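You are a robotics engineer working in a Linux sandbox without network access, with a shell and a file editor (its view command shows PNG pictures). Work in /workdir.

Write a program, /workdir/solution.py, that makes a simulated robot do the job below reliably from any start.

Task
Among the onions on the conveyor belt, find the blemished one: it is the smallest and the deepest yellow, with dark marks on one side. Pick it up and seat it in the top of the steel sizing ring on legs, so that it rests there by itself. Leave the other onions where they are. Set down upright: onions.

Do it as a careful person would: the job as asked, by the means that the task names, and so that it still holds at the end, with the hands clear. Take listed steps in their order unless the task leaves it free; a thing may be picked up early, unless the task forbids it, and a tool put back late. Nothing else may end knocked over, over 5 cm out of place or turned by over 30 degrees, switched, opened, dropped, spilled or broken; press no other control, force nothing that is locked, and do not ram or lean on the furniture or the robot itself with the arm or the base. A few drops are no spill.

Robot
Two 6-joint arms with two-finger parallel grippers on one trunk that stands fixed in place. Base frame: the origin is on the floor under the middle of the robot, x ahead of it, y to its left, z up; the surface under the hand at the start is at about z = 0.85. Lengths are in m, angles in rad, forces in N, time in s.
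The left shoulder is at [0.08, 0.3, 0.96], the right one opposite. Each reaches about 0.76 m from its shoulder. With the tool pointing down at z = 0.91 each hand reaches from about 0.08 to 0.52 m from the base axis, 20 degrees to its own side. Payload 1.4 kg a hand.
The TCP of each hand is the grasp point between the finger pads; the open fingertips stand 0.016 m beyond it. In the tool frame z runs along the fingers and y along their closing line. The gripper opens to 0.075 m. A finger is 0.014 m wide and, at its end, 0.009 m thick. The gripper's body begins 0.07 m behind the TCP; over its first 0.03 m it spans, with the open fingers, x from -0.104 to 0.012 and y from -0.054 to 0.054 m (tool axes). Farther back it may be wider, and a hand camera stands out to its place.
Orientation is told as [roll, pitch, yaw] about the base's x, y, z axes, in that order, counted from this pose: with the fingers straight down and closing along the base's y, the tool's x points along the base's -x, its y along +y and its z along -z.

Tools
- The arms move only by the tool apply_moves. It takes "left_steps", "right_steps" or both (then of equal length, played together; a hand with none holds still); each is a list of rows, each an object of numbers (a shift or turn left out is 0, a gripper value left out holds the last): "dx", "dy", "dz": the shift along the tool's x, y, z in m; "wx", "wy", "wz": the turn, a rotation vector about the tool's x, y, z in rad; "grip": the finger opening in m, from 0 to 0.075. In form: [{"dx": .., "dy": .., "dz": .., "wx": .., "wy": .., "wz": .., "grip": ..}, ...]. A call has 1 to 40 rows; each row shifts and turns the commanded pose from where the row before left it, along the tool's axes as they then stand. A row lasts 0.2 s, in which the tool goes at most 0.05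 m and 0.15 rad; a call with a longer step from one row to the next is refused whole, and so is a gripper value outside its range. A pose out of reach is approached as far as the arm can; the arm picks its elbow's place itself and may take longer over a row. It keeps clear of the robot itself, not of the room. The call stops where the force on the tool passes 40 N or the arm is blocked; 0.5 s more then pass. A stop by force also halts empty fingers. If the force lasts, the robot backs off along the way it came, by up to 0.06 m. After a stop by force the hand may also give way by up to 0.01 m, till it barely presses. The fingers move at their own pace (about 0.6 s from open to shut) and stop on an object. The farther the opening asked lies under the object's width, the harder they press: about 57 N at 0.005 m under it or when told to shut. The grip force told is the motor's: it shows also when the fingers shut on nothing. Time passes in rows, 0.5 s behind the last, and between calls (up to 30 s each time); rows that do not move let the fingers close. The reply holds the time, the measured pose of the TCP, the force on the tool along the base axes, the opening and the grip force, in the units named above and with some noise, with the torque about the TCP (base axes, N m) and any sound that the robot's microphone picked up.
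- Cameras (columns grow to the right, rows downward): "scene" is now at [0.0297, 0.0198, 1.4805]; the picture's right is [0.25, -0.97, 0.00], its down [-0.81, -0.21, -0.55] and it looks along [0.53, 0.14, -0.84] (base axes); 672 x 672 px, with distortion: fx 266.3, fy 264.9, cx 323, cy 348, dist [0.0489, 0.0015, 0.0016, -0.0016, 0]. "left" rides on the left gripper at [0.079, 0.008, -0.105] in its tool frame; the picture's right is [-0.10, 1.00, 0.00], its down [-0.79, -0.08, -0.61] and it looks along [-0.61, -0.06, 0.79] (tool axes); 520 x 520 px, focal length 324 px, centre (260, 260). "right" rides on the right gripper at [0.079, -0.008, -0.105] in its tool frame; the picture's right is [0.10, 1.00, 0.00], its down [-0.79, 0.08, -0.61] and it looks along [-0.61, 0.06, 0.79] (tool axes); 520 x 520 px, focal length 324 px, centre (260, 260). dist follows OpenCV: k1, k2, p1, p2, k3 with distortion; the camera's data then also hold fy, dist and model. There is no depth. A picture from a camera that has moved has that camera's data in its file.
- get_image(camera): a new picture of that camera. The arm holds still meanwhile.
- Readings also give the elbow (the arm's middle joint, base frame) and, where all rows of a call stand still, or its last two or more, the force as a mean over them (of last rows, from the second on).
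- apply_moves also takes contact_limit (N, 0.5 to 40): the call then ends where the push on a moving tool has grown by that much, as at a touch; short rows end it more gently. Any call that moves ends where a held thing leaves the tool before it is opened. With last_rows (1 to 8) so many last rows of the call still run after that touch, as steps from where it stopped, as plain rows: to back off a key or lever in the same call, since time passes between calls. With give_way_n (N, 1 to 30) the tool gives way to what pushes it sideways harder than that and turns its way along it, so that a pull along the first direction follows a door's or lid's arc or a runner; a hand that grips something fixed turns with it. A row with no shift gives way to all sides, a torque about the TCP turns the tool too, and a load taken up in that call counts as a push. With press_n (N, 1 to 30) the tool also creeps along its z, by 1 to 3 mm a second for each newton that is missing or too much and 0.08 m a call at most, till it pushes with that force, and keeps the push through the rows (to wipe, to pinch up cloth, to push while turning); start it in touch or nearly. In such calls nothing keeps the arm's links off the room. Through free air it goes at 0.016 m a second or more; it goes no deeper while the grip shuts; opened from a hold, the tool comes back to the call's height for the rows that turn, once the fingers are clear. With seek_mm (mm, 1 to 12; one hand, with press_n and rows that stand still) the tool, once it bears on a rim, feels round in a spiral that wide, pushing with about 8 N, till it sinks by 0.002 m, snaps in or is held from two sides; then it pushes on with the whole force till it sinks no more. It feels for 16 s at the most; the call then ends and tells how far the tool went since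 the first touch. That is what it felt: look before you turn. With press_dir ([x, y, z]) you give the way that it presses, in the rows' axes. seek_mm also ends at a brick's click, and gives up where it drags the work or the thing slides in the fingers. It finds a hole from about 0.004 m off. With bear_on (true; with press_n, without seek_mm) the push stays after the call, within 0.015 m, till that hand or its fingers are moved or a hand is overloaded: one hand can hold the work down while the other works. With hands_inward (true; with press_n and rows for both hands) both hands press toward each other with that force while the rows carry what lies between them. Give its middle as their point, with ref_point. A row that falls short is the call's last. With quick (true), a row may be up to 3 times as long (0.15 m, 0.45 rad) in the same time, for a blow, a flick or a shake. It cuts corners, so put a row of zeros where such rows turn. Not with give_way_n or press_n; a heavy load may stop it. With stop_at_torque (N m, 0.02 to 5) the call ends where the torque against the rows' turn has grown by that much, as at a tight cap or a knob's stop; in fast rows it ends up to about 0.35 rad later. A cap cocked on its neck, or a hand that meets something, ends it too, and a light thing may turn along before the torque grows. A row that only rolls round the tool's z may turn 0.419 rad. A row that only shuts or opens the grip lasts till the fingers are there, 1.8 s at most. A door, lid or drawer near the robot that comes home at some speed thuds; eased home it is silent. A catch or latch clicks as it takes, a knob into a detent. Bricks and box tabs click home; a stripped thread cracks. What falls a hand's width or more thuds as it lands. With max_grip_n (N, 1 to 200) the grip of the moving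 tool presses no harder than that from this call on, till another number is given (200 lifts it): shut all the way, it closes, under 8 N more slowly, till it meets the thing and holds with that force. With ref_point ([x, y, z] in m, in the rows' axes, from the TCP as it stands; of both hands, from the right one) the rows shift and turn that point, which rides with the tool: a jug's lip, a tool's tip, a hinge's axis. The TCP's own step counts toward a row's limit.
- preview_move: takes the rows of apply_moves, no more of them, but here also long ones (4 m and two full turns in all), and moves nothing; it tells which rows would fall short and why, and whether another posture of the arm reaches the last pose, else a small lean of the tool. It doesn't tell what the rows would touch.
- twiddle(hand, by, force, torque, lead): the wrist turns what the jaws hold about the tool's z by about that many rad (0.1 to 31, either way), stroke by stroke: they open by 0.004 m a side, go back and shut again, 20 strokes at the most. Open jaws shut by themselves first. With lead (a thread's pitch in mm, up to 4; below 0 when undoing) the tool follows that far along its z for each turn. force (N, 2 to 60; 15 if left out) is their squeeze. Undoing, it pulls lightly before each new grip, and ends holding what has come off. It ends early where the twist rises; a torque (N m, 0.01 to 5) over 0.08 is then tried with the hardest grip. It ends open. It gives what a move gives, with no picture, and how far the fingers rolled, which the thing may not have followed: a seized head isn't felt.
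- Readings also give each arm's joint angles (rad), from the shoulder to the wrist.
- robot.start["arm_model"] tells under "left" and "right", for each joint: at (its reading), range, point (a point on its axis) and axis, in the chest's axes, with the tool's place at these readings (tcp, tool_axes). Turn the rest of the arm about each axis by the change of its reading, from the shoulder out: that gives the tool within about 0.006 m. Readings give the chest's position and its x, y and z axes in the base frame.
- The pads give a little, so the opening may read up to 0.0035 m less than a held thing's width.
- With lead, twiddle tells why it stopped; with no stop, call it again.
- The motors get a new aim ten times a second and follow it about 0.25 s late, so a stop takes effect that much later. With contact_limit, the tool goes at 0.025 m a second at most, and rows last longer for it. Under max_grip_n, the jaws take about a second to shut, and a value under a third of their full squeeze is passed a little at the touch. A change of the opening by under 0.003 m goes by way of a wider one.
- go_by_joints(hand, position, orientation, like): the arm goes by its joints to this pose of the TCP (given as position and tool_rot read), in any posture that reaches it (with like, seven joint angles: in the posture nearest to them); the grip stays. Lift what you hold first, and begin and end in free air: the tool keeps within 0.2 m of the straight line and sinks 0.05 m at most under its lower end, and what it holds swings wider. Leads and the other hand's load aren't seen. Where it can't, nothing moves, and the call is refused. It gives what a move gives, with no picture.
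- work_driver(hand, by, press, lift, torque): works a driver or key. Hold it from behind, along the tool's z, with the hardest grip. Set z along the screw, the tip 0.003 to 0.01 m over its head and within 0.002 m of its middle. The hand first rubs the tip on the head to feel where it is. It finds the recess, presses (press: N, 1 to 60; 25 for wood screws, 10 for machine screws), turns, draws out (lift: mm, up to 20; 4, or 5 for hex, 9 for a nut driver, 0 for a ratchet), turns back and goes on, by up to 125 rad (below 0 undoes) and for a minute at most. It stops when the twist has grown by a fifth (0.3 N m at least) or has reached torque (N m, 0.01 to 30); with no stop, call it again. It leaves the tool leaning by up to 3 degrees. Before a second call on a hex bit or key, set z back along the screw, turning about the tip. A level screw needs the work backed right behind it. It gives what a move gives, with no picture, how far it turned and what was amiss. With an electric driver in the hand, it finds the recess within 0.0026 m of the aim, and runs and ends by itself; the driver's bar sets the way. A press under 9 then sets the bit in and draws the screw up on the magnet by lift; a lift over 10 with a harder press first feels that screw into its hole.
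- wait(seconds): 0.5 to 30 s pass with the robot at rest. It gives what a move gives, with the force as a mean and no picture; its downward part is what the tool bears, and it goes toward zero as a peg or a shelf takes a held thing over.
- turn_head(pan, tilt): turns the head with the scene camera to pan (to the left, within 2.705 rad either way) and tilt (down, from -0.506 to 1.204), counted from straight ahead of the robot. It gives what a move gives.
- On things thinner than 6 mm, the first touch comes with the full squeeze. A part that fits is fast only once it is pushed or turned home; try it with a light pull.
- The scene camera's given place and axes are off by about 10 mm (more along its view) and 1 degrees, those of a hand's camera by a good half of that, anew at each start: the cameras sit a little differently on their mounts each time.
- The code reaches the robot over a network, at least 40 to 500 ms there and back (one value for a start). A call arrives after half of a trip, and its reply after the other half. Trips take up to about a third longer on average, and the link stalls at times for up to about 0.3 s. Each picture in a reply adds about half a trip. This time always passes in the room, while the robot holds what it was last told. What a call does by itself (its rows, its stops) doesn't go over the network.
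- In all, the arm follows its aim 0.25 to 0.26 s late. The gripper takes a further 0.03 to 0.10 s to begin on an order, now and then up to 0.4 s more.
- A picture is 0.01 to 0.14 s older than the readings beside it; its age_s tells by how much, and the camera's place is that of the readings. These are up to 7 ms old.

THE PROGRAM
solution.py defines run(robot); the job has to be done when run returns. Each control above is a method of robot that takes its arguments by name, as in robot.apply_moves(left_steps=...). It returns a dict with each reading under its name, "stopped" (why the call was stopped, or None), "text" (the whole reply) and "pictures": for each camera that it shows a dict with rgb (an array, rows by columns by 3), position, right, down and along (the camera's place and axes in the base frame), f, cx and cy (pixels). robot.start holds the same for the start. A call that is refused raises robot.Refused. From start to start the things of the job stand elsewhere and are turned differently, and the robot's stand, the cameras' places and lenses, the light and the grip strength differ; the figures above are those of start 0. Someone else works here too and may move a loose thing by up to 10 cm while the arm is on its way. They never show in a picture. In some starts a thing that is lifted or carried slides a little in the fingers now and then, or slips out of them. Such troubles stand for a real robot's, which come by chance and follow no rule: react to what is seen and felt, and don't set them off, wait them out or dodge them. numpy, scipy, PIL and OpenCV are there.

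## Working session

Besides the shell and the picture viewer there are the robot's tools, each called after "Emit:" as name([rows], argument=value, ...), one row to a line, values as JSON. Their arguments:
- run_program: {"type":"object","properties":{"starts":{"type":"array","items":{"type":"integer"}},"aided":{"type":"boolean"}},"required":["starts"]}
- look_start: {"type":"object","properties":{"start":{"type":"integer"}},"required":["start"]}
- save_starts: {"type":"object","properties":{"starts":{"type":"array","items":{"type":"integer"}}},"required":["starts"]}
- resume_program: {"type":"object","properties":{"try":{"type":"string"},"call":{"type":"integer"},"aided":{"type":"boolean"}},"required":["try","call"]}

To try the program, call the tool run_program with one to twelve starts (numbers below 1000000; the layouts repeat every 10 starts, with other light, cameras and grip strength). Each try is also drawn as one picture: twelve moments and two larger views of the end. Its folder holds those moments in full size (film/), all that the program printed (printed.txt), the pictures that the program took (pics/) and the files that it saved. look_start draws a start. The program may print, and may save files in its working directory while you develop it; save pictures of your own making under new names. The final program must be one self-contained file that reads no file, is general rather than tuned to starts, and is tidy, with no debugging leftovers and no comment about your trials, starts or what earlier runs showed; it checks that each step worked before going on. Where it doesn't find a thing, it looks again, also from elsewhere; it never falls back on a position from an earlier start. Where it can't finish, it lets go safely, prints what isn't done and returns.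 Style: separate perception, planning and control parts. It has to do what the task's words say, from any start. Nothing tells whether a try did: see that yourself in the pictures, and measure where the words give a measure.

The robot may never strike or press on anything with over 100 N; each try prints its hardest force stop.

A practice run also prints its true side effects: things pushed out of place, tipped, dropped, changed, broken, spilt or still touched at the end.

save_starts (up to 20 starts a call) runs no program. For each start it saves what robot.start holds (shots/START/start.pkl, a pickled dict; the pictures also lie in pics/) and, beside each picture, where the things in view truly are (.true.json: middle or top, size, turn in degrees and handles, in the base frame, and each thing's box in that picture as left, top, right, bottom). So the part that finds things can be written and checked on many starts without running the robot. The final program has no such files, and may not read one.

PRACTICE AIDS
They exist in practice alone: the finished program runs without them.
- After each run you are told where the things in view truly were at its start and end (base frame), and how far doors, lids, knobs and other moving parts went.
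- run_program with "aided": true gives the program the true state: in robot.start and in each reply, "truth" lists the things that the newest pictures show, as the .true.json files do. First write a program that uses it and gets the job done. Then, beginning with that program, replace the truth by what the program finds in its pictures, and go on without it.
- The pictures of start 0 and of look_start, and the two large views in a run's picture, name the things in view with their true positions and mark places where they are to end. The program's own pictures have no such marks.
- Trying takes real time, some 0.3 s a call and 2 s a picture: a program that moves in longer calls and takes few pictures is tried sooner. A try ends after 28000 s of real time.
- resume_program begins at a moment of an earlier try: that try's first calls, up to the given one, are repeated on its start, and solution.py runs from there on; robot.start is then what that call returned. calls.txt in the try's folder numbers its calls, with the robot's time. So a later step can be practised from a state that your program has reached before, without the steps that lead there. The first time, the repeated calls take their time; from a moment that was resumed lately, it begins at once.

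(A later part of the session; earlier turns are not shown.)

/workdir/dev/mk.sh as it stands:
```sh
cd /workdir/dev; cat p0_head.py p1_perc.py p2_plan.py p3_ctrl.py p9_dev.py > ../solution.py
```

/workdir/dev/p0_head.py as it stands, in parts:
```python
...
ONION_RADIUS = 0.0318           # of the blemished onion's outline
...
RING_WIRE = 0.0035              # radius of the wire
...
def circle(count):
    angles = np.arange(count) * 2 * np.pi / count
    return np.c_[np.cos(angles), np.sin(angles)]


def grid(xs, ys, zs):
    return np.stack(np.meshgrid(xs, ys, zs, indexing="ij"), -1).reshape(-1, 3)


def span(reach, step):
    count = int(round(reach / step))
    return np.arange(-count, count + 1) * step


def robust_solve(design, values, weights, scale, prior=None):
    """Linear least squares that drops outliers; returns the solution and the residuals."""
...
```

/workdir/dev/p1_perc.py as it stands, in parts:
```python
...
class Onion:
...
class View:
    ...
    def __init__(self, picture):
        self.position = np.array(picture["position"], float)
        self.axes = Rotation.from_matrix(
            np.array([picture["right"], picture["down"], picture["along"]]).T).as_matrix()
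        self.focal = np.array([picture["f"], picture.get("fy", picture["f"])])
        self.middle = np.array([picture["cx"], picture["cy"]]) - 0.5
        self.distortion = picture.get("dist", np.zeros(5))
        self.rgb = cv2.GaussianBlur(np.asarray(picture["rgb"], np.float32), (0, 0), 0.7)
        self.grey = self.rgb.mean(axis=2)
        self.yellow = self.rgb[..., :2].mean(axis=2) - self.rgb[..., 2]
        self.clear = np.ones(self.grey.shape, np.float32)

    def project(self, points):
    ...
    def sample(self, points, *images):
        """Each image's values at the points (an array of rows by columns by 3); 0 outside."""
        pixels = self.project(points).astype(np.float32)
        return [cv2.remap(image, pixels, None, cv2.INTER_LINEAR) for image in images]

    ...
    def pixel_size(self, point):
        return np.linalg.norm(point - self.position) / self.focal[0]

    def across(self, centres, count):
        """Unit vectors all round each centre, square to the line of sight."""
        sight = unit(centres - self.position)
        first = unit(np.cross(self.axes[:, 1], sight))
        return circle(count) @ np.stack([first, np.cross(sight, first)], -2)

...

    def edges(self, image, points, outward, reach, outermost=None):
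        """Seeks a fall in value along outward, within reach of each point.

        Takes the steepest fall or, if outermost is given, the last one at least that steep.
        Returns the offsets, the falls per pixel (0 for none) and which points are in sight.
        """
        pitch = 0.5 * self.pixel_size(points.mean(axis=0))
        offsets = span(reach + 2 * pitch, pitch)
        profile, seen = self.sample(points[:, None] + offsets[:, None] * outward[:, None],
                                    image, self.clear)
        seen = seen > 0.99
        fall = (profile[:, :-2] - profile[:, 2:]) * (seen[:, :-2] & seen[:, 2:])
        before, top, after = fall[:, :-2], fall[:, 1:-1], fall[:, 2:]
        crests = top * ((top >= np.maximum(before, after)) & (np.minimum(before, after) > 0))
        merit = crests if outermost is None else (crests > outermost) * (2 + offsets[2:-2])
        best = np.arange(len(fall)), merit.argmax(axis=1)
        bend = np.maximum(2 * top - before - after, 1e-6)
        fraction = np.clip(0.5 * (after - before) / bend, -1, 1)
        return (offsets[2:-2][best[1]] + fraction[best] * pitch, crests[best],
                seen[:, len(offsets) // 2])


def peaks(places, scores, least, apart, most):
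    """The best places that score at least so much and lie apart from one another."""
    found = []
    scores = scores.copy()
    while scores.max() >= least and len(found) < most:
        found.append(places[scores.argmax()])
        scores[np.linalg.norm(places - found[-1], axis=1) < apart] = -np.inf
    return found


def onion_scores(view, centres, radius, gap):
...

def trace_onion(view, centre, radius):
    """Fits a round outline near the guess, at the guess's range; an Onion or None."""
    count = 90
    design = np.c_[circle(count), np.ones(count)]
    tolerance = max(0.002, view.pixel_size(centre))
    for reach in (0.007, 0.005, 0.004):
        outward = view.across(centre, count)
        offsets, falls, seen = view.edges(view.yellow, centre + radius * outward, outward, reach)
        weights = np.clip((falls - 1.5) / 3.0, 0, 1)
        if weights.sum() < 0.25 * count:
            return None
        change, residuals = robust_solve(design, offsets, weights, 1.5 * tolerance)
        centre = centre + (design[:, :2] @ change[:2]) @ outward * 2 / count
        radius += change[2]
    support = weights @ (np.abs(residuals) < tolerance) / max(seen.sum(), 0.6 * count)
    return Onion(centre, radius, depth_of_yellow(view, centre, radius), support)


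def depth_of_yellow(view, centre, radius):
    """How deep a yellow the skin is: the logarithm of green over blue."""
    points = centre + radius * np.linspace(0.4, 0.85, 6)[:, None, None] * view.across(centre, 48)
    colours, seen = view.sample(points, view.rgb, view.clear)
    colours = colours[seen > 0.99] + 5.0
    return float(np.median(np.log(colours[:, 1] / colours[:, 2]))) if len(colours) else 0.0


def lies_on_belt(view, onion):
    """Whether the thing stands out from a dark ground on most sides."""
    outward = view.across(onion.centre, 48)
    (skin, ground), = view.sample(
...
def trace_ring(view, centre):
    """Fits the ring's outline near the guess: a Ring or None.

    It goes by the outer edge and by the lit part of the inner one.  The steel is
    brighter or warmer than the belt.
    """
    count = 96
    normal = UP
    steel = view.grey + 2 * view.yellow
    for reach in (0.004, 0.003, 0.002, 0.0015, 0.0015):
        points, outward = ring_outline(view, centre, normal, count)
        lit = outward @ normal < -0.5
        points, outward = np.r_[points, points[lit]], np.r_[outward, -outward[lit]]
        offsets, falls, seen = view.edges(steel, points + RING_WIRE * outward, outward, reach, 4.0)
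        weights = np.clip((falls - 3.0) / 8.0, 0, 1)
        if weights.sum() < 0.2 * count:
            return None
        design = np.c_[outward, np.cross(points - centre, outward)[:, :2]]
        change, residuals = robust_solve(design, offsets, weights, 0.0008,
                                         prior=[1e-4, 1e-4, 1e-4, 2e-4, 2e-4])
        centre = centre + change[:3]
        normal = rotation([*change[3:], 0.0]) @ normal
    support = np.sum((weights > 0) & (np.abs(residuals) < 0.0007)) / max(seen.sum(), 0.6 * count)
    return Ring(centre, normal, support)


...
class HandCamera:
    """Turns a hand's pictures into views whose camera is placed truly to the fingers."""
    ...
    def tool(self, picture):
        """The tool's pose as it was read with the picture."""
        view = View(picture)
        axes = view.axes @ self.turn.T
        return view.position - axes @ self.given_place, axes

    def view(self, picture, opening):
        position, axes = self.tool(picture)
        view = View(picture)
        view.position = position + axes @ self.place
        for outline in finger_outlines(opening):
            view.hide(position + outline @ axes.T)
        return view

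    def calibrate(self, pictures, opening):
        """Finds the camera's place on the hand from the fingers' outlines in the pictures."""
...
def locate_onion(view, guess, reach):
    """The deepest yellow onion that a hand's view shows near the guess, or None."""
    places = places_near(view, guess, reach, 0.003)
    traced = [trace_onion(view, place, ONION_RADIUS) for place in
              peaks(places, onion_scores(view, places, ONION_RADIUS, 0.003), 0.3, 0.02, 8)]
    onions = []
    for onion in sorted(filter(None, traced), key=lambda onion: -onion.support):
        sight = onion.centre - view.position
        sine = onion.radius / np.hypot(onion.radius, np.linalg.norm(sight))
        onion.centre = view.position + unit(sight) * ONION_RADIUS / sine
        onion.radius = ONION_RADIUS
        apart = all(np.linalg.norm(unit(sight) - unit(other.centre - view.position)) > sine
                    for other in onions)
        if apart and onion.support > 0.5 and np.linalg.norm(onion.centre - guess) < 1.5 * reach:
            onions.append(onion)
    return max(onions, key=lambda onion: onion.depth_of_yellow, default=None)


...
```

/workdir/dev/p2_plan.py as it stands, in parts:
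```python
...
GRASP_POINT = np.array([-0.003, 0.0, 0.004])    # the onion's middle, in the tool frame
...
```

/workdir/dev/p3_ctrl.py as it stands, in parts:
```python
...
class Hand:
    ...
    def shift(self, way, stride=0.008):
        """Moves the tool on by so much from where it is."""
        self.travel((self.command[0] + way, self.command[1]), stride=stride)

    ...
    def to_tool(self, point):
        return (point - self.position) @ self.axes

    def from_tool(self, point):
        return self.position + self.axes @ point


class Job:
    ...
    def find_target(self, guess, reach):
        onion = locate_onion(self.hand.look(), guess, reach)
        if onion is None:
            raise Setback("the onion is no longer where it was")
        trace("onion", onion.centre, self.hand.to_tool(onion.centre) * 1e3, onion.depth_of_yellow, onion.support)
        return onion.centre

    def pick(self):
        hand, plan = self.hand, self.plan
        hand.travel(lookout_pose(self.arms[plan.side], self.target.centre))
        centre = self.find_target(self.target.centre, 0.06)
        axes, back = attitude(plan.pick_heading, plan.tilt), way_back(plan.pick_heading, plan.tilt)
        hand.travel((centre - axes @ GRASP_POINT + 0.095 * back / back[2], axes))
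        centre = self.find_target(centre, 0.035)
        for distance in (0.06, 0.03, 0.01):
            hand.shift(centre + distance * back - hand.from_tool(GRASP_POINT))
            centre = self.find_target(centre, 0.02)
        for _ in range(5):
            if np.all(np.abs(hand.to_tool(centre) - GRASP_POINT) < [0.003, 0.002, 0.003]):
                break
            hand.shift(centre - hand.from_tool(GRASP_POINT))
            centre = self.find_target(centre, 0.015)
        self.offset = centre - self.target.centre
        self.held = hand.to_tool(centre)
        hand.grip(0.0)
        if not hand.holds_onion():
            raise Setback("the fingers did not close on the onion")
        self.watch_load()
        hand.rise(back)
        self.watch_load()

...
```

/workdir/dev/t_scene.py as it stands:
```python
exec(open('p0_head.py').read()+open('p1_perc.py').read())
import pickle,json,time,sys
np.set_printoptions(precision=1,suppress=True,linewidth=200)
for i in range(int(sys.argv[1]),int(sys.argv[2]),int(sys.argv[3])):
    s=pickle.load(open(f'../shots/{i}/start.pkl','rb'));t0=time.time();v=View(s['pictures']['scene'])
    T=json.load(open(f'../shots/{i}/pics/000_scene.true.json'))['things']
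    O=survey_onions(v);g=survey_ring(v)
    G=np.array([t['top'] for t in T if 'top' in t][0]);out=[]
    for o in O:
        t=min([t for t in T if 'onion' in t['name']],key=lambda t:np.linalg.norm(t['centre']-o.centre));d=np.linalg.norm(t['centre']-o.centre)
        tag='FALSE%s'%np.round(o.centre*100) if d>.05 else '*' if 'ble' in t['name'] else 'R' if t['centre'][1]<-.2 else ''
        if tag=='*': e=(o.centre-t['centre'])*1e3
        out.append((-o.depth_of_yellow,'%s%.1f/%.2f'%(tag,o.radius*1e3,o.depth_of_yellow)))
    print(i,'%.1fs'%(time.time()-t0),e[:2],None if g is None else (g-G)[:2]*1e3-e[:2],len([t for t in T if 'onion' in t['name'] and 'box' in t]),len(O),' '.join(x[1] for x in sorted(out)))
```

```bash
cd /workdir/dev; cat > lib.py <<'EOF'
exec(''.join(open('/workdir/dev/'+f).read() for f in ('p0_head.py','p1_perc.py','p2_plan.py')))
import pickle,glob,sys,time
from PIL import Image
np.set_printoptions(precision=1,suppress=True,linewidth=200)
def load(d):
    L=pickle.load(open(d+'/log.pkl','rb'));s=L[0][2];hc=HandCamera(s,'left');w=s['left_gripper_width'];out=[]
    for i,(n,k,r) in enumerate(L):
        w=r.get('left_gripper_width',w)
        if i and 'left' in r.get('pictures',{}):
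            p=r['pictures']['left']
            if not out: hc.calibrate([s['pictures']['left'],p],w)
            out.append((i,p,w,r.get('truth')))
    return L,hc,out
def mosaic(T,n,name='a',scale=1):
    T=list(T)
    while len(T)%n: T.append(T[0]*0)
    im=np.vstack([np.hstack(T[i:i+n]) for i in range(0,len(T),n)])
    if scale!=1: im=cv2.resize(im,None,fx=scale,fy=scale,interpolation=cv2.INTER_AREA if scale<1 else cv2.INTER_CUBIC)
    Image.fromarray(im).save(f'/workdir/pics/{name}.png')
def dots(im,v,X,c):
    for u in v.project(X): cv2.circle(im,tuple(np.int32(np.round(u))),1,c,-1)
EOF
for n in 8 3 9; do grep -v truth ../runs/005_start$n/trace.txt; done
python3 - <<'EOF'
exec(open('lib.py').read())
T=[]
for n in (8,3,9):
    L,hc,P=load(f'../runs/005_start{n}')
    i,p,w,_=P[-1];v=hc.view(p,w);im=p['rgb'].copy();im[v.clear<.5,1]+=25
    T+=[im[100:400,80:440],cv2.applyColorMap(np.uint8(np.clip(v.yellow*3+30,0,255)),cv2.COLORMAP_VIRIDIS)[100:400,80:440,::-1]]
mosaic(T[::2]+T[1::2],3,scale=1.3)
EOF
```

```text
[6] plan Plan(side='left', tilt=np.float64(0.7330382858376184), pick_heading=np.float64(-0.9971771901056203), place_heading=np.float64(-0.6018107608098427), cost=np.float64(0.1351173909711853))
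[8] onion [0.5271 0.1145 0.8818] [-39.    0.1 145.5] 0.385 0.989
[10] onion [0.5307 0.1222 0.8851] [30.7  8.3 98.1] 0.337 0.978
[12] onion [0.5303 0.12   0.8843] [19.7 -3.  64.7] 0.388 0.989
[14] onion [0.5307 0.1207 0.884 ] [ 9.1 -1.  33.1] 0.407 0.975
[16] onion [0.531  0.1202 0.8832] [ 0.7 -1.  15.2] 0.406 0.862
[18] onion [0.5312 0.1206 0.883 ] [-2.8  0.4  3.6] 0.413 0.752
[6] plan Plan(side='left', tilt=np.float64(0.8377580409572782), pick_heading=np.float64(-0.010639608126182754), place_heading=np.float64(-0.5711441393419433), cost=np.float64(0.5547624276938772))
[8] onion [0.6149 0.0839 0.8771] [-12.3 -10.1 137.9] 0.325 0.884
[10] onion [0.6179 0.086  0.8782] [ 27.6   1.  100.2] 0.442 0.914
[12] onion [0.6198 0.0876 0.8781] [20.8  1.9 68.3] 0.470 0.805
[14] onion [0.6207 0.086  0.8792] [ 7.  -1.2 32.9] 0.471 0.693
[16] onion [0.6286 0.0842 0.8749] [-0.7 -2.3 22. ] 0.459 0.502
[6] plan Plan(side='left', tilt=np.float64(1.0122909661567112), pick_heading=np.float64(-0.22062669828317316), place_heading=np.float64(-0.5076866168627121), cost=np.float64(0.6723075626014057))
[8] onion [0.7529 0.2597 0.8898] [-76.  -12.9 170.6] 0.368 0.967
[10] onion [0.7531 0.2686 0.8908] [ 45.2  10.5 102.6] 0.394 0.956
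[12] onion [0.7526 0.2672 0.8894] [25.  -0.7 62.6] 0.433 0.869
[14] onion [0.7527 0.2642 0.8874] [12.7 -5.9 32.5] 0.438 0.566
```

View /workdir/pics/a.png

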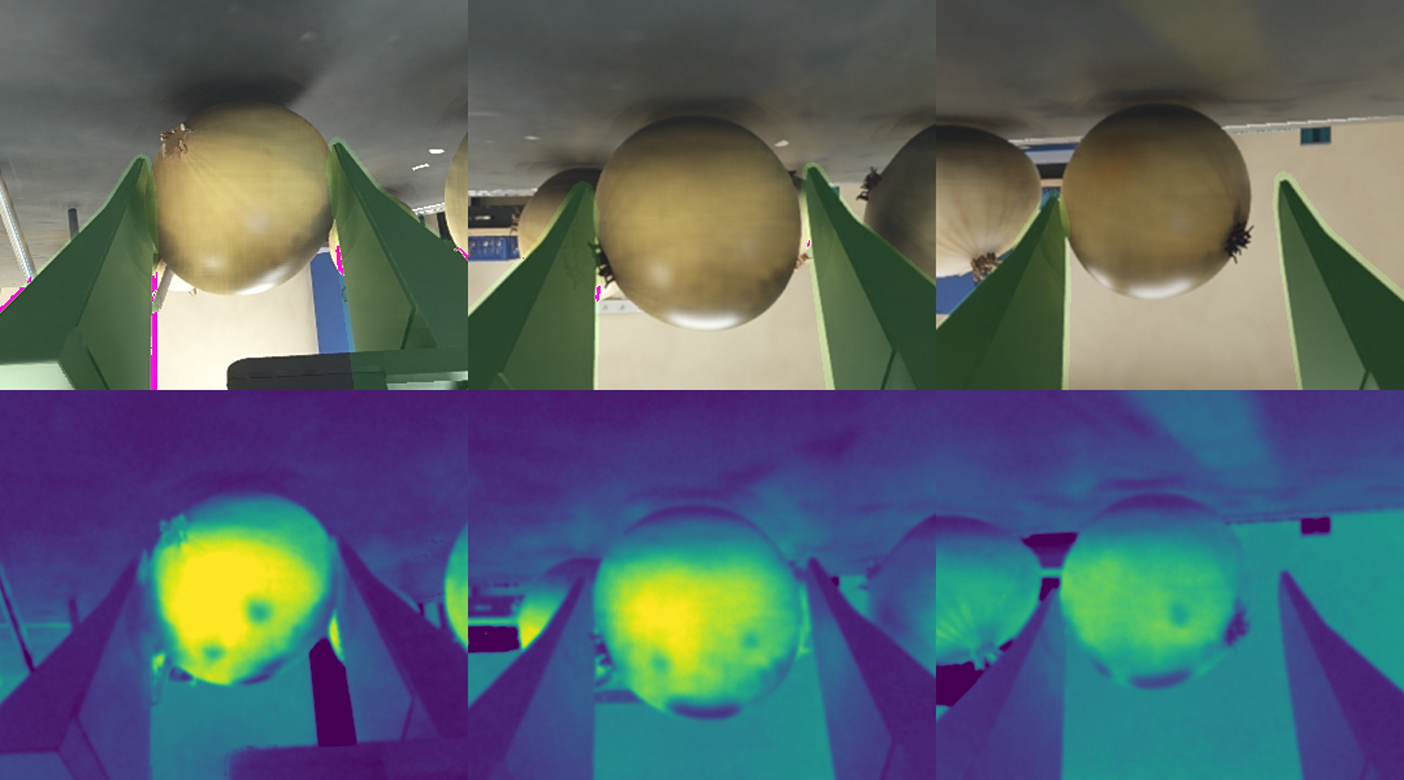

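```bash
cd /workdir/dev; python3 - <<'EOF'
s=open('p1_perc.py').read()
def rep(a,b):
    global s
    assert a in s,a
    s=s.replace(a,b)
rep('''        self.clear = np.ones(''','''        level = np.log(self.grey + 30)
        self.tone = np.dstack([100 * level, 1.5 * self.yellow * 100 / (self.grey + 30)])
        self.clear = np.ones(''')
i=s.index('    def edges(');j=s.index('def peaks(')
s=s[:i]+'''    def falls(self, image, points, outward, reach):
        """The fall in value per pixel along outward, within reach of each point.

        Returns the offsets, the falls (points by offsets; their size alone if the
        image has several channels) and which points are in sight.
        """
        pitch = 0.5 * self.pixel_size(points.mean(axis=0))
        offsets = span(reach + 2 * pitch, pitch)
        profile, seen = self.sample(points[:, None] + offsets[:, None] * outward[:, None],
                                    image, self.clear)
        seen = seen > 0.99
        fall = profile[:, :-2] - profile[:, 2:]
        if fall.ndim == 3:
            fall = np.linalg.norm(fall, axis=2)
        return offsets[1:-1], fall * (seen[:, :-2] & seen[:, 2:]), seen[:, len(offsets) // 2]


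def pick_edges(offsets, falls, merit):
    """Per point, offset and height (0 for none) of the crest with most merit(offset, height)."""
    before, top, after = falls[:, :-2], falls[:, 1:-1], falls[:, 2:]
    crests = top * ((top >= np.maximum(before, after)) & (np.minimum(before, after) > 0))
    best = np.arange(len(falls)), merit(offsets[1:-1], crests).argmax(axis=1)
    fraction = 0.5 * (after - before) / np.maximum(2 * top - before - after, 1e-6)
    pitch = offsets[1] - offsets[0]
    return offsets[1:-1][best[1]] + np.clip(fraction[best], -1, 1) * pitch, crests[best]


'''+s[j:]
i=s.index('def trace_onion(');j=s.index('def depth_of_yellow(')
s=s[:i]+'''def trace_onion(view, centre, radius):
    """Fits a round outline near the guess, at the guess's range; an Onion or None."""
    count = 90
    design = np.c_[circle(count), np.ones(count)]
    tolerance = max(0.0015, view.pixel_size(centre))
    for voting in (True, True, False, False):
        outward = view.across(centre, count)
        offsets, falls, seen = view.falls(view.tone, centre + radius * outward, outward,
                                          0.015 if voting else 2 * tolerance)
        if voting:
            pitch = offsets[1] - offsets[0]
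            votes = cv2.dilate(falls ** 2 / (falls ** 2 + 9), np.ones((1, 1 + 2 * int(0.001 / pitch))))
            changes = grid(span(0.006, 0.001), span(0.006, 0.001), span(0.005, 0.001))
            columns = np.round((changes @ design.T - offsets[0]) / pitch).astype(int)
            change = changes[votes[np.arange(count), columns].sum(axis=1).argmax()]
        else:
            found, heights = pick_edges(
                offsets, falls, lambda offset, height: height / (1 + (offset / tolerance) ** 2))
            weights = np.clip((heights - 1.5) / 2.0, 0, 1)
            if weights.sum() < 0.25 * count:
                return None
            change, residuals = robust_solve(design, found, weights, 2 * tolerance)
        centre = centre + (design[:, :2] @ change[:2]) @ outward * 2 / count
        radius += change[2]
    support = weights @ (np.abs(residuals) < tolerance) / max(seen.sum(), 0.6 * count)
    return Onion(centre, radius, depth_of_yellow(view, centre, radius), support)


'''+s[j:]
rep('''        offsets, falls, seen = view.edges(steel, points + RING_WIRE * outward, outward, reach, 4.0)
        weights = np.clip((falls - 3.0) / 8.0, 0, 1)
''','''        offsets, falls, seen = view.falls(steel, points + RING_WIRE * outward, outward, reach)
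        found, heights = pick_edges(offsets, falls, lambda offset, height: (height > 4) * (1 + offset))
        weights = np.clip((heights - 3.0) / 8.0, 0, 1)
''')
rep("robust_solve(design, offsets, weights, 0.0008","robust_solve(design, found, weights, 0.0008")
rep('''    traced = [trace_onion(view, place, ONION_RADIUS) for place in
              peaks(places, onion_scores(view, places, ONION_RADIUS, 0.003), 0.3, 0.02, 8)]
''','''    starts = peaks(places, onion_scores(view, places, ONION_RADIUS, 0.003), 0.15, 0.02, 8)
    traced = [trace_onion(view, place, ONION_RADIUS) for place in [guess, *starts]]
''')
rep("onion.support > 0.5 and np","onion.support > 0.6 and np")
open('p1_perc.py','w').write(s)
EOF
cat > t_on.py <<'EOF'
exec(open('lib.py').read())
T=[]
for d in sys.argv[1:]:
    L,hc,P=load(d);print(d)
    for i,p,w,tr in P:
        o=np.array([t['centre'] for t in tr if t['name'].startswith('blem')][0]);v=hc.view(p,w);a=locate_onion(v,o,.025)
        im=p['rgb'].copy()
        if a:
            pos,ax=hc.tool(p);print(i,(a.centre-o)*1e3,(a.centre-pos)@ax*1e3,'%.2f %.2f'%(a.depth_of_yellow,a.support))
            dots(im,v,a.centre+ONION_RADIUS*1.03*v.across(a.centre,30),(255,0,0))
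        else: print(i,None)
        if i>=P[-3][0]:T.append(im[60:360,80:440])
mosaic(T,3)
EOF
python3 t_on.py ../runs/005_start{8,3,9}; python3 t_scene.py 0 40 3
```

```text
../runs/005_start8
8 [-5.3 -4.8  0.6] [-38.    0.2 144.1] 0.38 0.99
10 [-0.2  2.1  2.8] [30.8  8.3 98.4] 0.34 1.00
12 [-0.8  0.3  2.6] [19.7 -3.  64.3] 0.39 1.00
14 [-0.7  1.2  2.1] [ 9.4 -1.1 32.7] 0.41 1.00
16 [-0.4  1.   1.7] [ 0.9 -0.9 14.2] 0.41 1.00
18 [-0.   1.1  1.2] [-2.7  0.5  3.1] 0.41 0.97
20 [ 6.  -2.5 -1.2] [-8.1  2.4  8.4] 0.41 0.90
../runs/005_start3
8 [-4.5  1.7 -4. ] [-11.4  -9.9 136.4] 0.33 0.97
10 [-2.6  3.3 -2.9] [28.6  1.2 97.7] 0.44 1.00
12 [-0.2  4.7 -3.5] [21.9  2.  66.6] 0.47 0.98
14 [ 2.   2.8 -2.8] [ 7.5 -1.4 32.5] 0.47 0.93
16 [ 4.6  2.2 -3.3] [ 0.6 -1.3 15. ] 0.45 0.93
18 [ 2.7  1.8 -3.5] [ 1.5  0.5 -4.3] 0.45 1.01
../runs/005_start9
8 [-1.6 -2.8  9.4] [-73.  -12.5 166.9] 0.38 0.92
10 [0.  6.1 9.1] [46.7 10.3 99.8] 0.40 0.93
12 [1.  4.6 7.2] [26.  -0.6 61.2] 0.43 1.00
14 [2.8 0.7 6.1] [12.  -6.4 32.2] 0.44 0.97
16 [ 2.1 -1.8  5.4] [ 1.9 -3.5 12.2] 0.43 0.98
0 1.7s [-2.1 14. ] [1.6 3. ] 6 5 *32.3/0.28 35.7/0.23 R31.8/0.17 34.7/0.17 34.1/0.16
3 1.7s [18.9 -1.7] [ 1.6 -1.3] 6 5 *33.6/0.32 37.4/0.25 R33.8/0.18 36.3/0.18 35.5/0.17
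6 1.4s [14.7 11. ] [ 1.8 -4. ] 6 6 *34.1/0.30 R36.4/0.25 FALSE[78.  3. 89.]36.9/0.23 R34.7/0.19 35.3/0.18 35.2/0.16
9 1.7s [-3.1 -2.6] [-4.4 -0.9] 7 7 *33.2/0.32 36.6/0.26 R33.3/0.24 R34.0/0.22 35.5/0.21 R38.0/0.21 35.1/0.21
12 1.6s [4.  8.2] [0.5 0.3] 4 4 *32.7/0.27 35.9/0.21 34.0/0.15 34.5/0.15
15 1.9s [-1.2 -2.1] [2.2 2.1] 7 6 *32.6/0.32 36.3/0.24 34.3/0.19 R34.1/0.19 R30.7/0.18 35.4/0.18
18 1.9s [-2.9 13.4] [ 2.9 -1.9] 6 5 *32.8/0.31 36.6/0.22 R33.1/0.17 34.6/0.16 34.8/0.15
21 1.6s [6.9 6.3] [ 1.6 -2.3] 7 6 *33.7/0.33 37.4/0.23 R33.9/0.21 R35.3/0.18 35.2/0.18 36.8/0.17
24 1.6s [-10.5  -4. ] [2. 3.] 7 7 *32.1/0.34 R34.9/0.27 R35.1/0.24 35.6/0.23 R33.7/0.19 34.4/0.18 34.0/0.17
27 1.6s [-16.7 -22.6] [5.7 4.1] 6 6 *32.1/0.30 35.6/0.21 R28.5/0.17 33.8/0.15 33.9/0.15 R32.0/0.15
30 1.7s [-15.3   0.4] [10.3  4.6] 6 6 *32.2/0.32 35.5/0.26 R27.4/0.24 R32.6/0.22 34.1/0.21 34.0/0.19
33 1.6s [ 34.  -12.2] [-2.  -4.3] 6 5 *34.2/0.29 38.2/0.23 FALSE[ 76. -39.  89.]35.6/0.19 36.2/0.18 36.2/0.17
36 1.5s [12.8 -1.2] [2.7 0.2] 6 6 *33.2/0.26 R36.5/0.21 FALSE[78.  2. 89.]36.1/0.20 R34.1/0.15 34.8/0.14 34.2/0.13
39 1.3s [-0.3 -6.3] [ 8.3 -2.7] 7 6 *32.5/0.26 36.3/0.20 R34.1/0.19 R34.4/0.16 34.8/0.15 34.4/0.15
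```

View /workdir/pics/a.png

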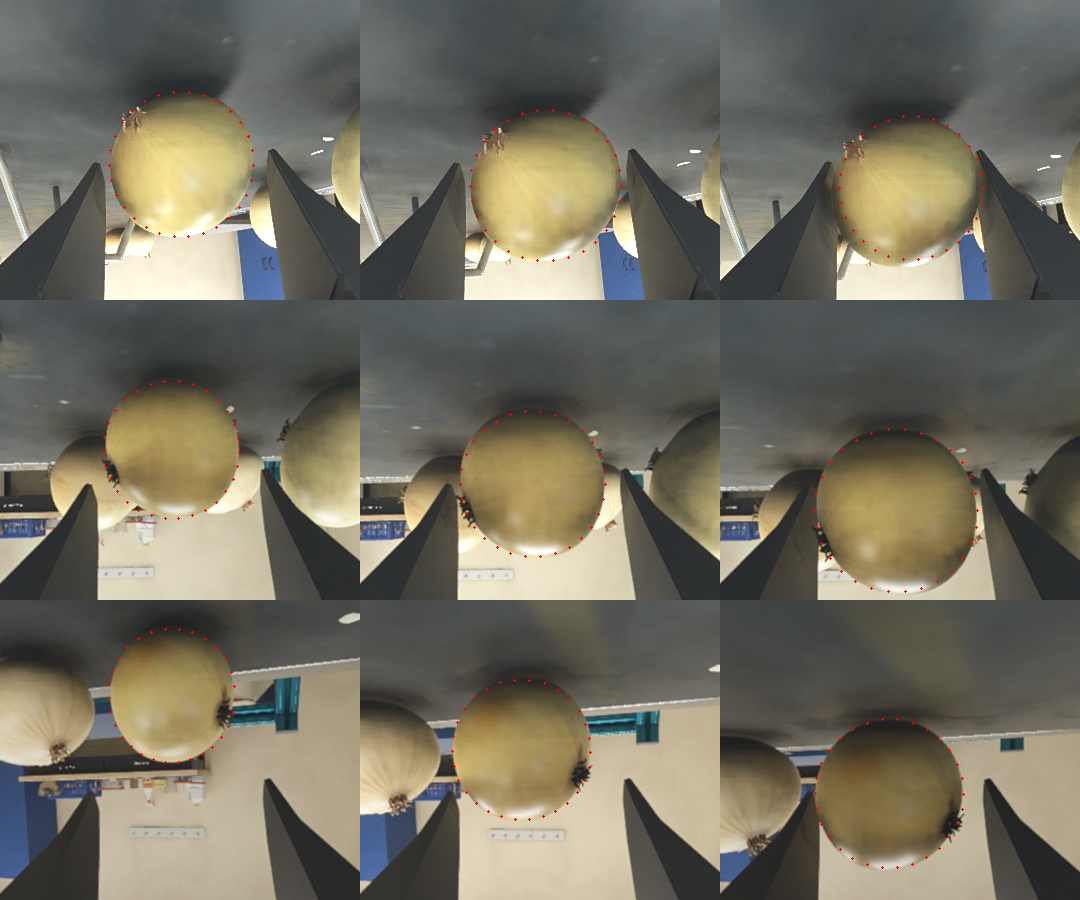

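```bash
cd /workdir/dev; python3 - <<'EOF'
s=open('p1_perc.py').read()
def rep(a,b):
    global s
    assert a in s,a
    s=s.replace(a,b)
i=s.index('def trace_onion(');j=s.index('def depth_of_yellow(')
s=s[:i]+'''def trace_onion(view, centre, radius):
    """Fits a round outline near the guess, at the guess's range; an Onion or None."""
    count = 90
    design = np.c_[circle(count), np.ones(count)]
    tolerance = max(0.0015, view.pixel_size(centre))
    for voting in (True, True, False, False):
        outward = view.across(centre, count)
        offsets, falls, seen = view.falls(view.tone, centre + radius * outward, outward, 0.015)
        falls = cv2.morphologyEx(falls, cv2.MORPH_TOPHAT, np.ones((1, 13)))   # drops shading
        if voting:
            pitch = offsets[1] - offsets[0]
            votes = cv2.dilate(falls / (falls + 4), np.ones((1, 1 + 2 * int(0.001 / pitch))))
            changes = grid(span(0.006, 0.001), span(0.006, 0.001), span(0.005, 0.001))
            columns = np.round((changes @ design.T - offsets[0]) / pitch).astype(int)
            change = changes[votes[np.arange(count), columns].sum(axis=1).argmax()]
        else:
            found, heights = pick_edges(
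                offsets, falls, lambda offset, height: height * np.exp(-(offset / tolerance) ** 2 / 3))
            weights = heights ** 2 / (heights ** 2 + 4) * (np.abs(found) < 2.5 * tolerance)
            if weights.sum() < 0.2 * count:
                return None
            change, residuals = robust_solve(design, found, weights, 2 * tolerance)
        centre = centre + (design[:, :2] @ change[:2]) @ outward * 2 / count
        radius += change[2]
    support = weights @ (np.abs(residuals) < tolerance) / max(seen.sum(), 0.6 * count)
    return Onion(centre, radius, depth_of_yellow(view, centre, radius), support)


'''+s[j:]
rep("onion.support > 0.6 and np","onion.support > 0.5 and np")
open('p1_perc.py','w').write(s)
s=open('p3_ctrl.py').read()
rep('''        for distance in (0.06, 0.03, 0.01):
            hand.shift(centre + distance * back - hand.from_tool(GRASP_POINT))
            centre = self.find_target(centre, 0.02)
''','''        for distance in (0.06, 0.035, 0.02, 0.008):
            for _ in range(3):
                hand.shift(centre + distance * back - hand.from_tool(GRASP_POINT))
                centre = self.find_target(centre, 0.02)
                if abs(hand.to_tool(centre)[1]) < (0.006 if distance > 0.04 else 0.0025):
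                    break
''')
open('p3_ctrl.py','w').write(s)
EOF
python3 t_on.py ../runs/005_start{8,3,9}; python3 t_scene.py 0 40 5; sh mk.sh
```

```text
../runs/005_start8
8 [-5.2 -4.9  0.5] [-38.    0.2 144.2] 0.39 0.98
10 [-0.3  2.3  3. ] [30.9  8.3 98.2] 0.34 0.97
12 [-0.9  0.4  2.6] [19.8 -3.  64.2] 0.39 0.98
14 [-0.7  1.2  2.1] [ 9.4 -1.1 32.6] 0.41 0.98
16 [-0.4  1.   1.6] [ 1.  -0.9 14.3] 0.41 0.90
18 [-0.3  1.6  1.3] [-2.3  0.5  2.7] 0.41 0.85
20 [1.1 1.1 1.5] [-5.6  0.2  2.6] 0.42 0.78
../runs/005_start3
8 [-4.4  1.7 -4.1] [-11.4  -9.9 136.4] 0.33 0.92
10 [-2.6  3.3 -2.8] [28.6  1.2 97.7] 0.44 0.96
12 [-0.1  4.7 -3.6] [21.9  2.  66.7] 0.47 0.87
14 [ 1.8  2.9 -3.3] [ 8.  -1.4 32.6] 0.47 0.75
16 [ 2.6  2.3 -4. ] [ 2.4 -1.2 14. ] 0.45 0.81
18 [ 2.8  1.9 -3.5] [ 1.4  0.6 -4.2] 0.44 0.94
../runs/005_start9
8 [-1.4 -2.8  9.4] [-73.2 -12.6 167. ] 0.38 0.85
10 [-0.   6.2  9.2] [46.6 10.4 99.7] 0.40 0.89
12 [1.3 4.4 7.3] [25.7 -0.7 61.5] 0.43 0.85
14 [1.2 1.5 5.6] [13.3 -6.  31.1] 0.44 0.86
16 [ 1.2 -1.8  5.6] [ 2.2 -3.7 11.4] 0.43 0.93
0 1.4s [-2.1 14. ] [1.6 3. ] 6 5 *32.3/0.28 35.8/0.23 R32.1/0.17 34.7/0.17 34.1/0.16
5 1.2s [-1.1 17.1] [ 2.1 -1.1] 7 6 *32.7/0.30 36.6/0.23 R33.5/0.20 R34.3/0.19 34.8/0.18 35.4/0.16
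10 1.2s [-21.    2.1] [6.  2.9] 6 6 *31.9/0.32 35.2/0.27 R31.7/0.22 R28.2/0.22 33.3/0.21 33.7/0.20
15 1.1s [-1.2 -2.1] [2.2 2.1] 7 6 *32.6/0.32 36.3/0.24 R34.2/0.19 34.3/0.19 R34.1/0.19 35.2/0.18
20 1.5s [4.9 0.9] [ 0.1 -1.9] 6 6 *33.1/0.30 36.7/0.24 R27.2/0.22 35.0/0.19 R33.3/0.19 35.1/0.18
25 1.4s [-3.7 -4. ] [3.7 1.5] 7 6 *32.0/0.35 36.1/0.25 R33.7/0.23 R33.9/0.21 34.1/0.19 34.3/0.19
30 1.2s [-15.3   0.4] [10.3  4.6] 6 6 *32.2/0.32 35.5/0.26 R29.3/0.23 R32.6/0.22 33.9/0.21 34.0/0.19
35 1.1s [11.5 -8.8] [1.  1.3] 7 6 *32.6/0.34 36.3/0.25 R33.1/0.22 R34.1/0.20 34.4/0.19 34.9/0.19
```

Emit:
run_program(starts=[8,3,9], aided=true)

```text
start 8: the program ran to its end; ended at 70 s after 44 calls; force stops 0; side effects: none; picture: runs/006_start8/film.png
truly, at the start (base frame, m): blemished onion middle [0.531, 0.12, 0.882], turned 78.0 degrees; small sizing ring top [0.51, 0.0, 0.915], turned 0.0 degrees; onion middle [0.574, -0.34, 0.883], turned 0.0 degrees; onion middle [0.628, 0.17, 0.885], turned 0.0 degrees; small sizing ring middle [0.511, -0.014, 0.886], turned 0.0 degrees; onion middle [0.716, -0.354, 0.886], turned 0.0 degrees; onion middle [0.759, 0.123, 0.881], turned 0.0 degrees; onion middle [0.715, 0.024, 0.887], turned 0.0 degrees
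truly, at the end (base frame, m): blemished onion middle [0.508, 0.0, 0.939], turned 100.0 degrees; small sizing ring top [0.51, 0.0, 0.915], turned 0.0 degrees; onion middle [0.574, -0.34, 0.883], turned 0.0 degrees; onion middle [0.628, 0.17, 0.885], turned 0.0 degrees

start 3: the program ran to its end; ended at 58 s after 46 calls; force stops 0; side effects: none; picture: runs/006_start3/film.png
truly, at the start (base frame, m): blemished onion middle [0.618, 0.083, 0.882], turned -8.0 degrees; small sizing ring top [0.51, 0.0, 0.915], turned 0.0 degrees; onion middle [0.574, -0.34, 0.883], turned 0.0 degrees; onion middle [0.628, 0.17, 0.885], turned 0.0 degrees; small sizing ring middle [0.511, -0.014, 0.886], turned 0.0 degrees; onion middle [0.716, -0.354, 0.886], turned 0.0 degrees; onion middle [0.708, -0.433, 0.881], turned 0.0 degrees; onion middle [0.759, 0.123, 0.881], turned 0.0 degrees; onion middle [0.715, 0.024, 0.887], turned 0.0 degrees
truly, at the end (base frame, m): blemished onion middle [0.511, -0.001, 0.939], turned -37.0 degrees; small sizing ring top [0.51, -0.002, 0.915], turned 0.0 degrees; onion middle [0.574, -0.34, 0.883], turned 0.0 degrees; onion middle [0.628, 0.17, 0.885], turned 0.0 degrees; onion middle [0.708, -0.433, 0.881], turned 0.0 degrees

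start 9: the program ran to its end; ended at 61 s after 52 calls; force stops 0; side effects: none; picture: runs/006_start9/film.png
truly, at the start (base frame, m): blemished onion middle [0.75, 0.263, 0.882], turned -151.0 degrees; small sizing ring top [0.51, 0.05, 0.915], turned 0.0 degrees; onion middle [0.574, -0.29, 0.883], turned 0.0 degrees; onion middle [0.628, 0.22, 0.885], turned 0.0 degrees; small sizing ring middle [0.511, 0.036, 0.886], turned 0.0 degrees; onion middle [0.716, -0.304, 0.886], turned 0.0 degrees; onion middle [0.708, -0.383, 0.881], turned 0.0 degrees; onion middle [0.759, 0.173, 0.881], turned 0.0 degrees; onion middle [0.715, 0.074, 0.887], turned 0.0 degrees
truly, at the end (base frame, m): blemished onion middle [0.508, 0.05, 0.938], turned -164.0 degrees; small sizing ring top [0.508, 0.051, 0.915], turned 1.0 degrees; onion middle [0.574, -0.29, 0.883], turned 0.0 degrees; onion middle [0.628, 0.22, 0.885], turned 0.0 degrees; small sizing ring middle [0.509, 0.037, 0.886], turned 1.0 degrees; onion middle [0.708, -0.383, 0.881], turned 0.0 degrees
```

```bash
cd /workdir/dev; for n in 8 3 9; do echo == $n; tail -n +2 ../runs/006_start$n/trace.txt | awk '/held/{f=1} f' | cut -c1-110; done
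python3 - <<'EOF'
exec(open('lib.py').read())
T=[]
for n in (8,3,9):
    L,hc,P=load(f'../runs/006_start{n}')
    T+=[P[k][1]['rgb'][20:340,90:430] for k in (-9,-7,-3,-1)]
mosaic(T,4)
EOF
```

```text
== 8
[22] held [-4.1  0.7  2.6] 0.064 0.735 [0.5312 0.1214 0.8837]
[24]       truth [0.499, 0.157, 0.973] yaw 78.000 tilt 3
[24] held [-4.5  0.2  3.4] 0.064 0.926 [0.5002 0.1605 0.975 ]
[26]       truth [0.509, 0.007, 0.983] yaw 100.000 tilt 1
[26] held [-4.   0.3  2.1] 0.064 0.951 [0.5082 0.0092 0.9849]
[26] ring [ 0.5149 -0.0034  0.917 ] [-0.2028  0.157 ] 0.823
[26] gap [-6.7 12.6 67.8]
[28]       truth [0.514, -0.003, 0.961] yaw 100.000 tilt 2
[28] held [-3.8  0.7  1.5] 0.064 0.894 [ 0.5128 -0.0002  0.963 ]
[28] ring [ 0.5153 -0.0037  0.9181] [-0.5988  0.3321] 0.794
[28] gap [-2.4  3.5 44.9]
[30]       truth [0.519, -0.007, 0.951] yaw 100.000 tilt 1
[30] held [-4.2  0.6  2.2] 0.064 0.923 [ 0.518  -0.0053  0.953 ]
[30] ring [ 0.5152 -0.0032  0.9188] [-0.4923  0.2752] 0.705
[30] gap [ 2.8 -2.1 34.2]
[32]       truth [0.526, -0.01, 0.945] yaw 101.000 tilt 2
[32] held [-18.1  -1.9  13.5] 0.064 0.669 [ 0.5385 -0.0204  0.9478]
[32] gap [ 23.3 -17.2  29. ]
[34]       truth [0.509, 0.0, 0.94] yaw 100.000 tilt 5
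[34] held [-14.2  -2.2  10.5] 0.064 0.617 [ 0.517  -0.0066  0.9419]
[34] gap [ 1.8 -3.4 23.1]
[36]       truth [0.508, 0.0, 0.939] yaw 100.000 tilt 6
[36] held [-12.5  -2.2   9.1] 0.064 0.658 [ 0.5155 -0.0043  0.9413]
[36] gap [ 0.3 -1.1 22.6]
[38]       truth [0.508, 0.0, 0.939] yaw 100.000 tilt 6
[38] held [-14.   -2.4  10.4] 0.064 0.674 [ 0.5172 -0.0054  0.9411]
[38] gap [ 2.  -2.2 22.3]
[40]       truth [0.508, 0.0, 0.939] yaw 100.000 tilt 6
[40] onion [0.5082 0.0026 0.9403] [-31.3  -0.5  -4.8] 0.336 0.887
[42]       truth [0.508, 0.0, 0.939] yaw 100.000 tilt 6
[42] onion [0.5066 0.0034 0.9421] [ 8.5 -1.1 43.1] 0.416 0.942
[44]       truth [0.508, 0.0, 0.939] yaw 100.000 tilt 6
== 3
[24] held [-6.3  0.4  3.7] 0.062 0.932 [0.6208 0.0837 0.8783]
[26]       truth [0.56, 0.087, 0.974] yaw -8.000 tilt 3
[26] held [-6.2  0.5  3.6] 0.062 1.012 [0.562  0.0872 0.9712]
[28]       truth [0.509, 0.003, 0.976] yaw -39.000 tilt 3
[28] held [-5.8  0.6  2.7] 0.062 0.978 [0.5117 0.0039 0.9744]
[28] ring [ 0.519  -0.0015  0.9151] [-0.3 -2.6] 0.775
[28] gap [-7.4  5.4 59.3]
[30]       truth [0.514, -0.001, 0.976] yaw -39.000 tilt 1
[30] held [-5.8  0.5  2.8] 0.062 0.967 [ 0.5169 -0.0006  0.9725]
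[30] ring [ 0.519  -0.0013  0.9145] [-0.3 -2.6] 0.752
[30] gap [-2.1  0.7 58. ]
[32]       truth [0.517, -0.004, 0.949] yaw -39.000 tilt 2
[32] held [-5.9  0.4  2.8] 0.062 0.980 [ 0.5198 -0.0034  0.9462]
[32] ring [0.5167 0.0005 0.9177] [ 2.8 -5.1] 0.589
[32] gap [ 3.1 -4.  28.5]
[34]       truth [0.517, -0.004, 0.944] yaw -40.000 tilt 1
[34] held [-21.    0.2  13. ] 0.062 0.706 [ 0.5352 -0.0126  0.9453]
[34] gap [ 18.5 -13.1  27.6]
[36]       truth [0.509, 0.002, 0.943] yaw -40.000 tilt 4
[36] held [-22.2   0.5  14.5] 0.062 0.538 [ 0.5289 -0.007   0.9442]
[36] gap [12.2 -7.5 26.5]
[38]       truth [0.505, 0.005, 0.945] yaw -40.000 tilt 7
[38] held [-23.    0.5  15.2] 0.062 0.585 [ 0.5253 -0.005   0.947 ]
[38] gap [ 8.6 -5.6 29.3]
[40]       truth [0.504, 0.007, 0.946] yaw -40.000 tilt 10
[40] held [-27.7   0.4  18.3] 0.062 0.569 [ 0.5282 -0.0067  0.9497]
[40] gap [11.5 -7.2 32. ]
[42]       truth [0.511, -0.001, 0.939] yaw -37.000 tilt 3
[42] onion [ 0.5158 -0.0043  0.933 ] [-48.4  -4.5  16.8] 0.332 0.754
[44]       truth [0.511, -0.001, 0.939] yaw -37.000 tilt 3
[44] onion [0.5154 0.0001 0.936 ] [-1.2 -2.1 64.3] 0.445 0.901
[46]       truth [0.511, -0.001, 0.939] yaw -37.000 tilt 3
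== 9
[30] held [-4.5 -0.5  3.4] 0.061 0.955 [0.7512 0.2609 0.8885]
[32]       truth [0.694, 0.267, 0.966] yaw -151.000 tilt 2
[32] held [-4.  -0.4  2.8] 0.061 0.946 [0.6944 0.269  0.9711]
[34]       truth [0.497, 0.05, 0.967] yaw -168.000 tilt 3
[34] held [-3.8  0.   3.4] 0.061 0.894 [0.4981 0.0481 0.9727]
[34] ring [0.5177 0.0447 0.9266] [-3.7 -0.7] 0.655
[34] gap [-19.6   3.4  46.1]
[36]       truth [0.515, 0.043, 0.973] yaw -170.000 tilt 1
[36] held [-5.4  0.   5.4] 0.060 0.933 [0.5178 0.0435 0.9784]
[36] ring [0.5187 0.0478 0.9247] [-2.7 -0.6] 0.754
[36] gap [-0.9 -4.3 53.8]
[38]       truth [0.517, 0.047, 0.955] yaw -169.000 tilt 1
[38] held [-4.7 -0.1  5. ] 0.060 0.910 [0.5188 0.0475 0.9601]
[38] ring [0.5205 0.0463 0.9258] [ 0.2078 -1.5722] 0.633
[38] gap [-1.7  1.2 34.3]
[40]       truth [0.52, 0.046, 0.948] yaw -169.000 tilt 2
[40] held [-5.9 -0.3  5.7] 0.060 0.740 [0.5223 0.0448 0.9528]
[40] gap [ 1.9 -1.5 27. ]
[42]       truth [0.525, 0.043, 0.947] yaw -170.000 tilt 4
[42] held [ 6.5 -0.5 -3. ] 0.060 0.680 [0.5141 0.0488 0.9459]
[42] gap [-6.3  2.5 20.1]
[44]       truth [0.532, 0.037, 0.945] yaw -170.000 tilt 6
[44] held [-5.2 -0.2  5.1] 0.060 0.887 [0.5329 0.037  0.9491]
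[44] gap [12.4 -9.3 23.3]
[46]       truth [0.529, 0.038, 0.944] yaw -170.000 tilt 8
[46] held [-5.2 -0.1  5. ] 0.060 0.894 [0.5298 0.039  0.9487]
[46] gap [ 9.3 -7.3 22.9]
[48]       truth [0.508, 0.05, 0.938] yaw -164.000 tilt 23
[48] onion [0.5075 0.0503 0.9427] [ -5.9  -2.8 -11.9] 0.343 0.873
[50]       truth [0.508, 0.05, 0.938] yaw -164.000 tilt 23
[50] onion [0.5121 0.0503 0.9458] [27.  -2.7 22.2] 0.393 0.869
[52]       truth [0.508, 0.05, 0.938] yaw -164.000 tilt 23
```

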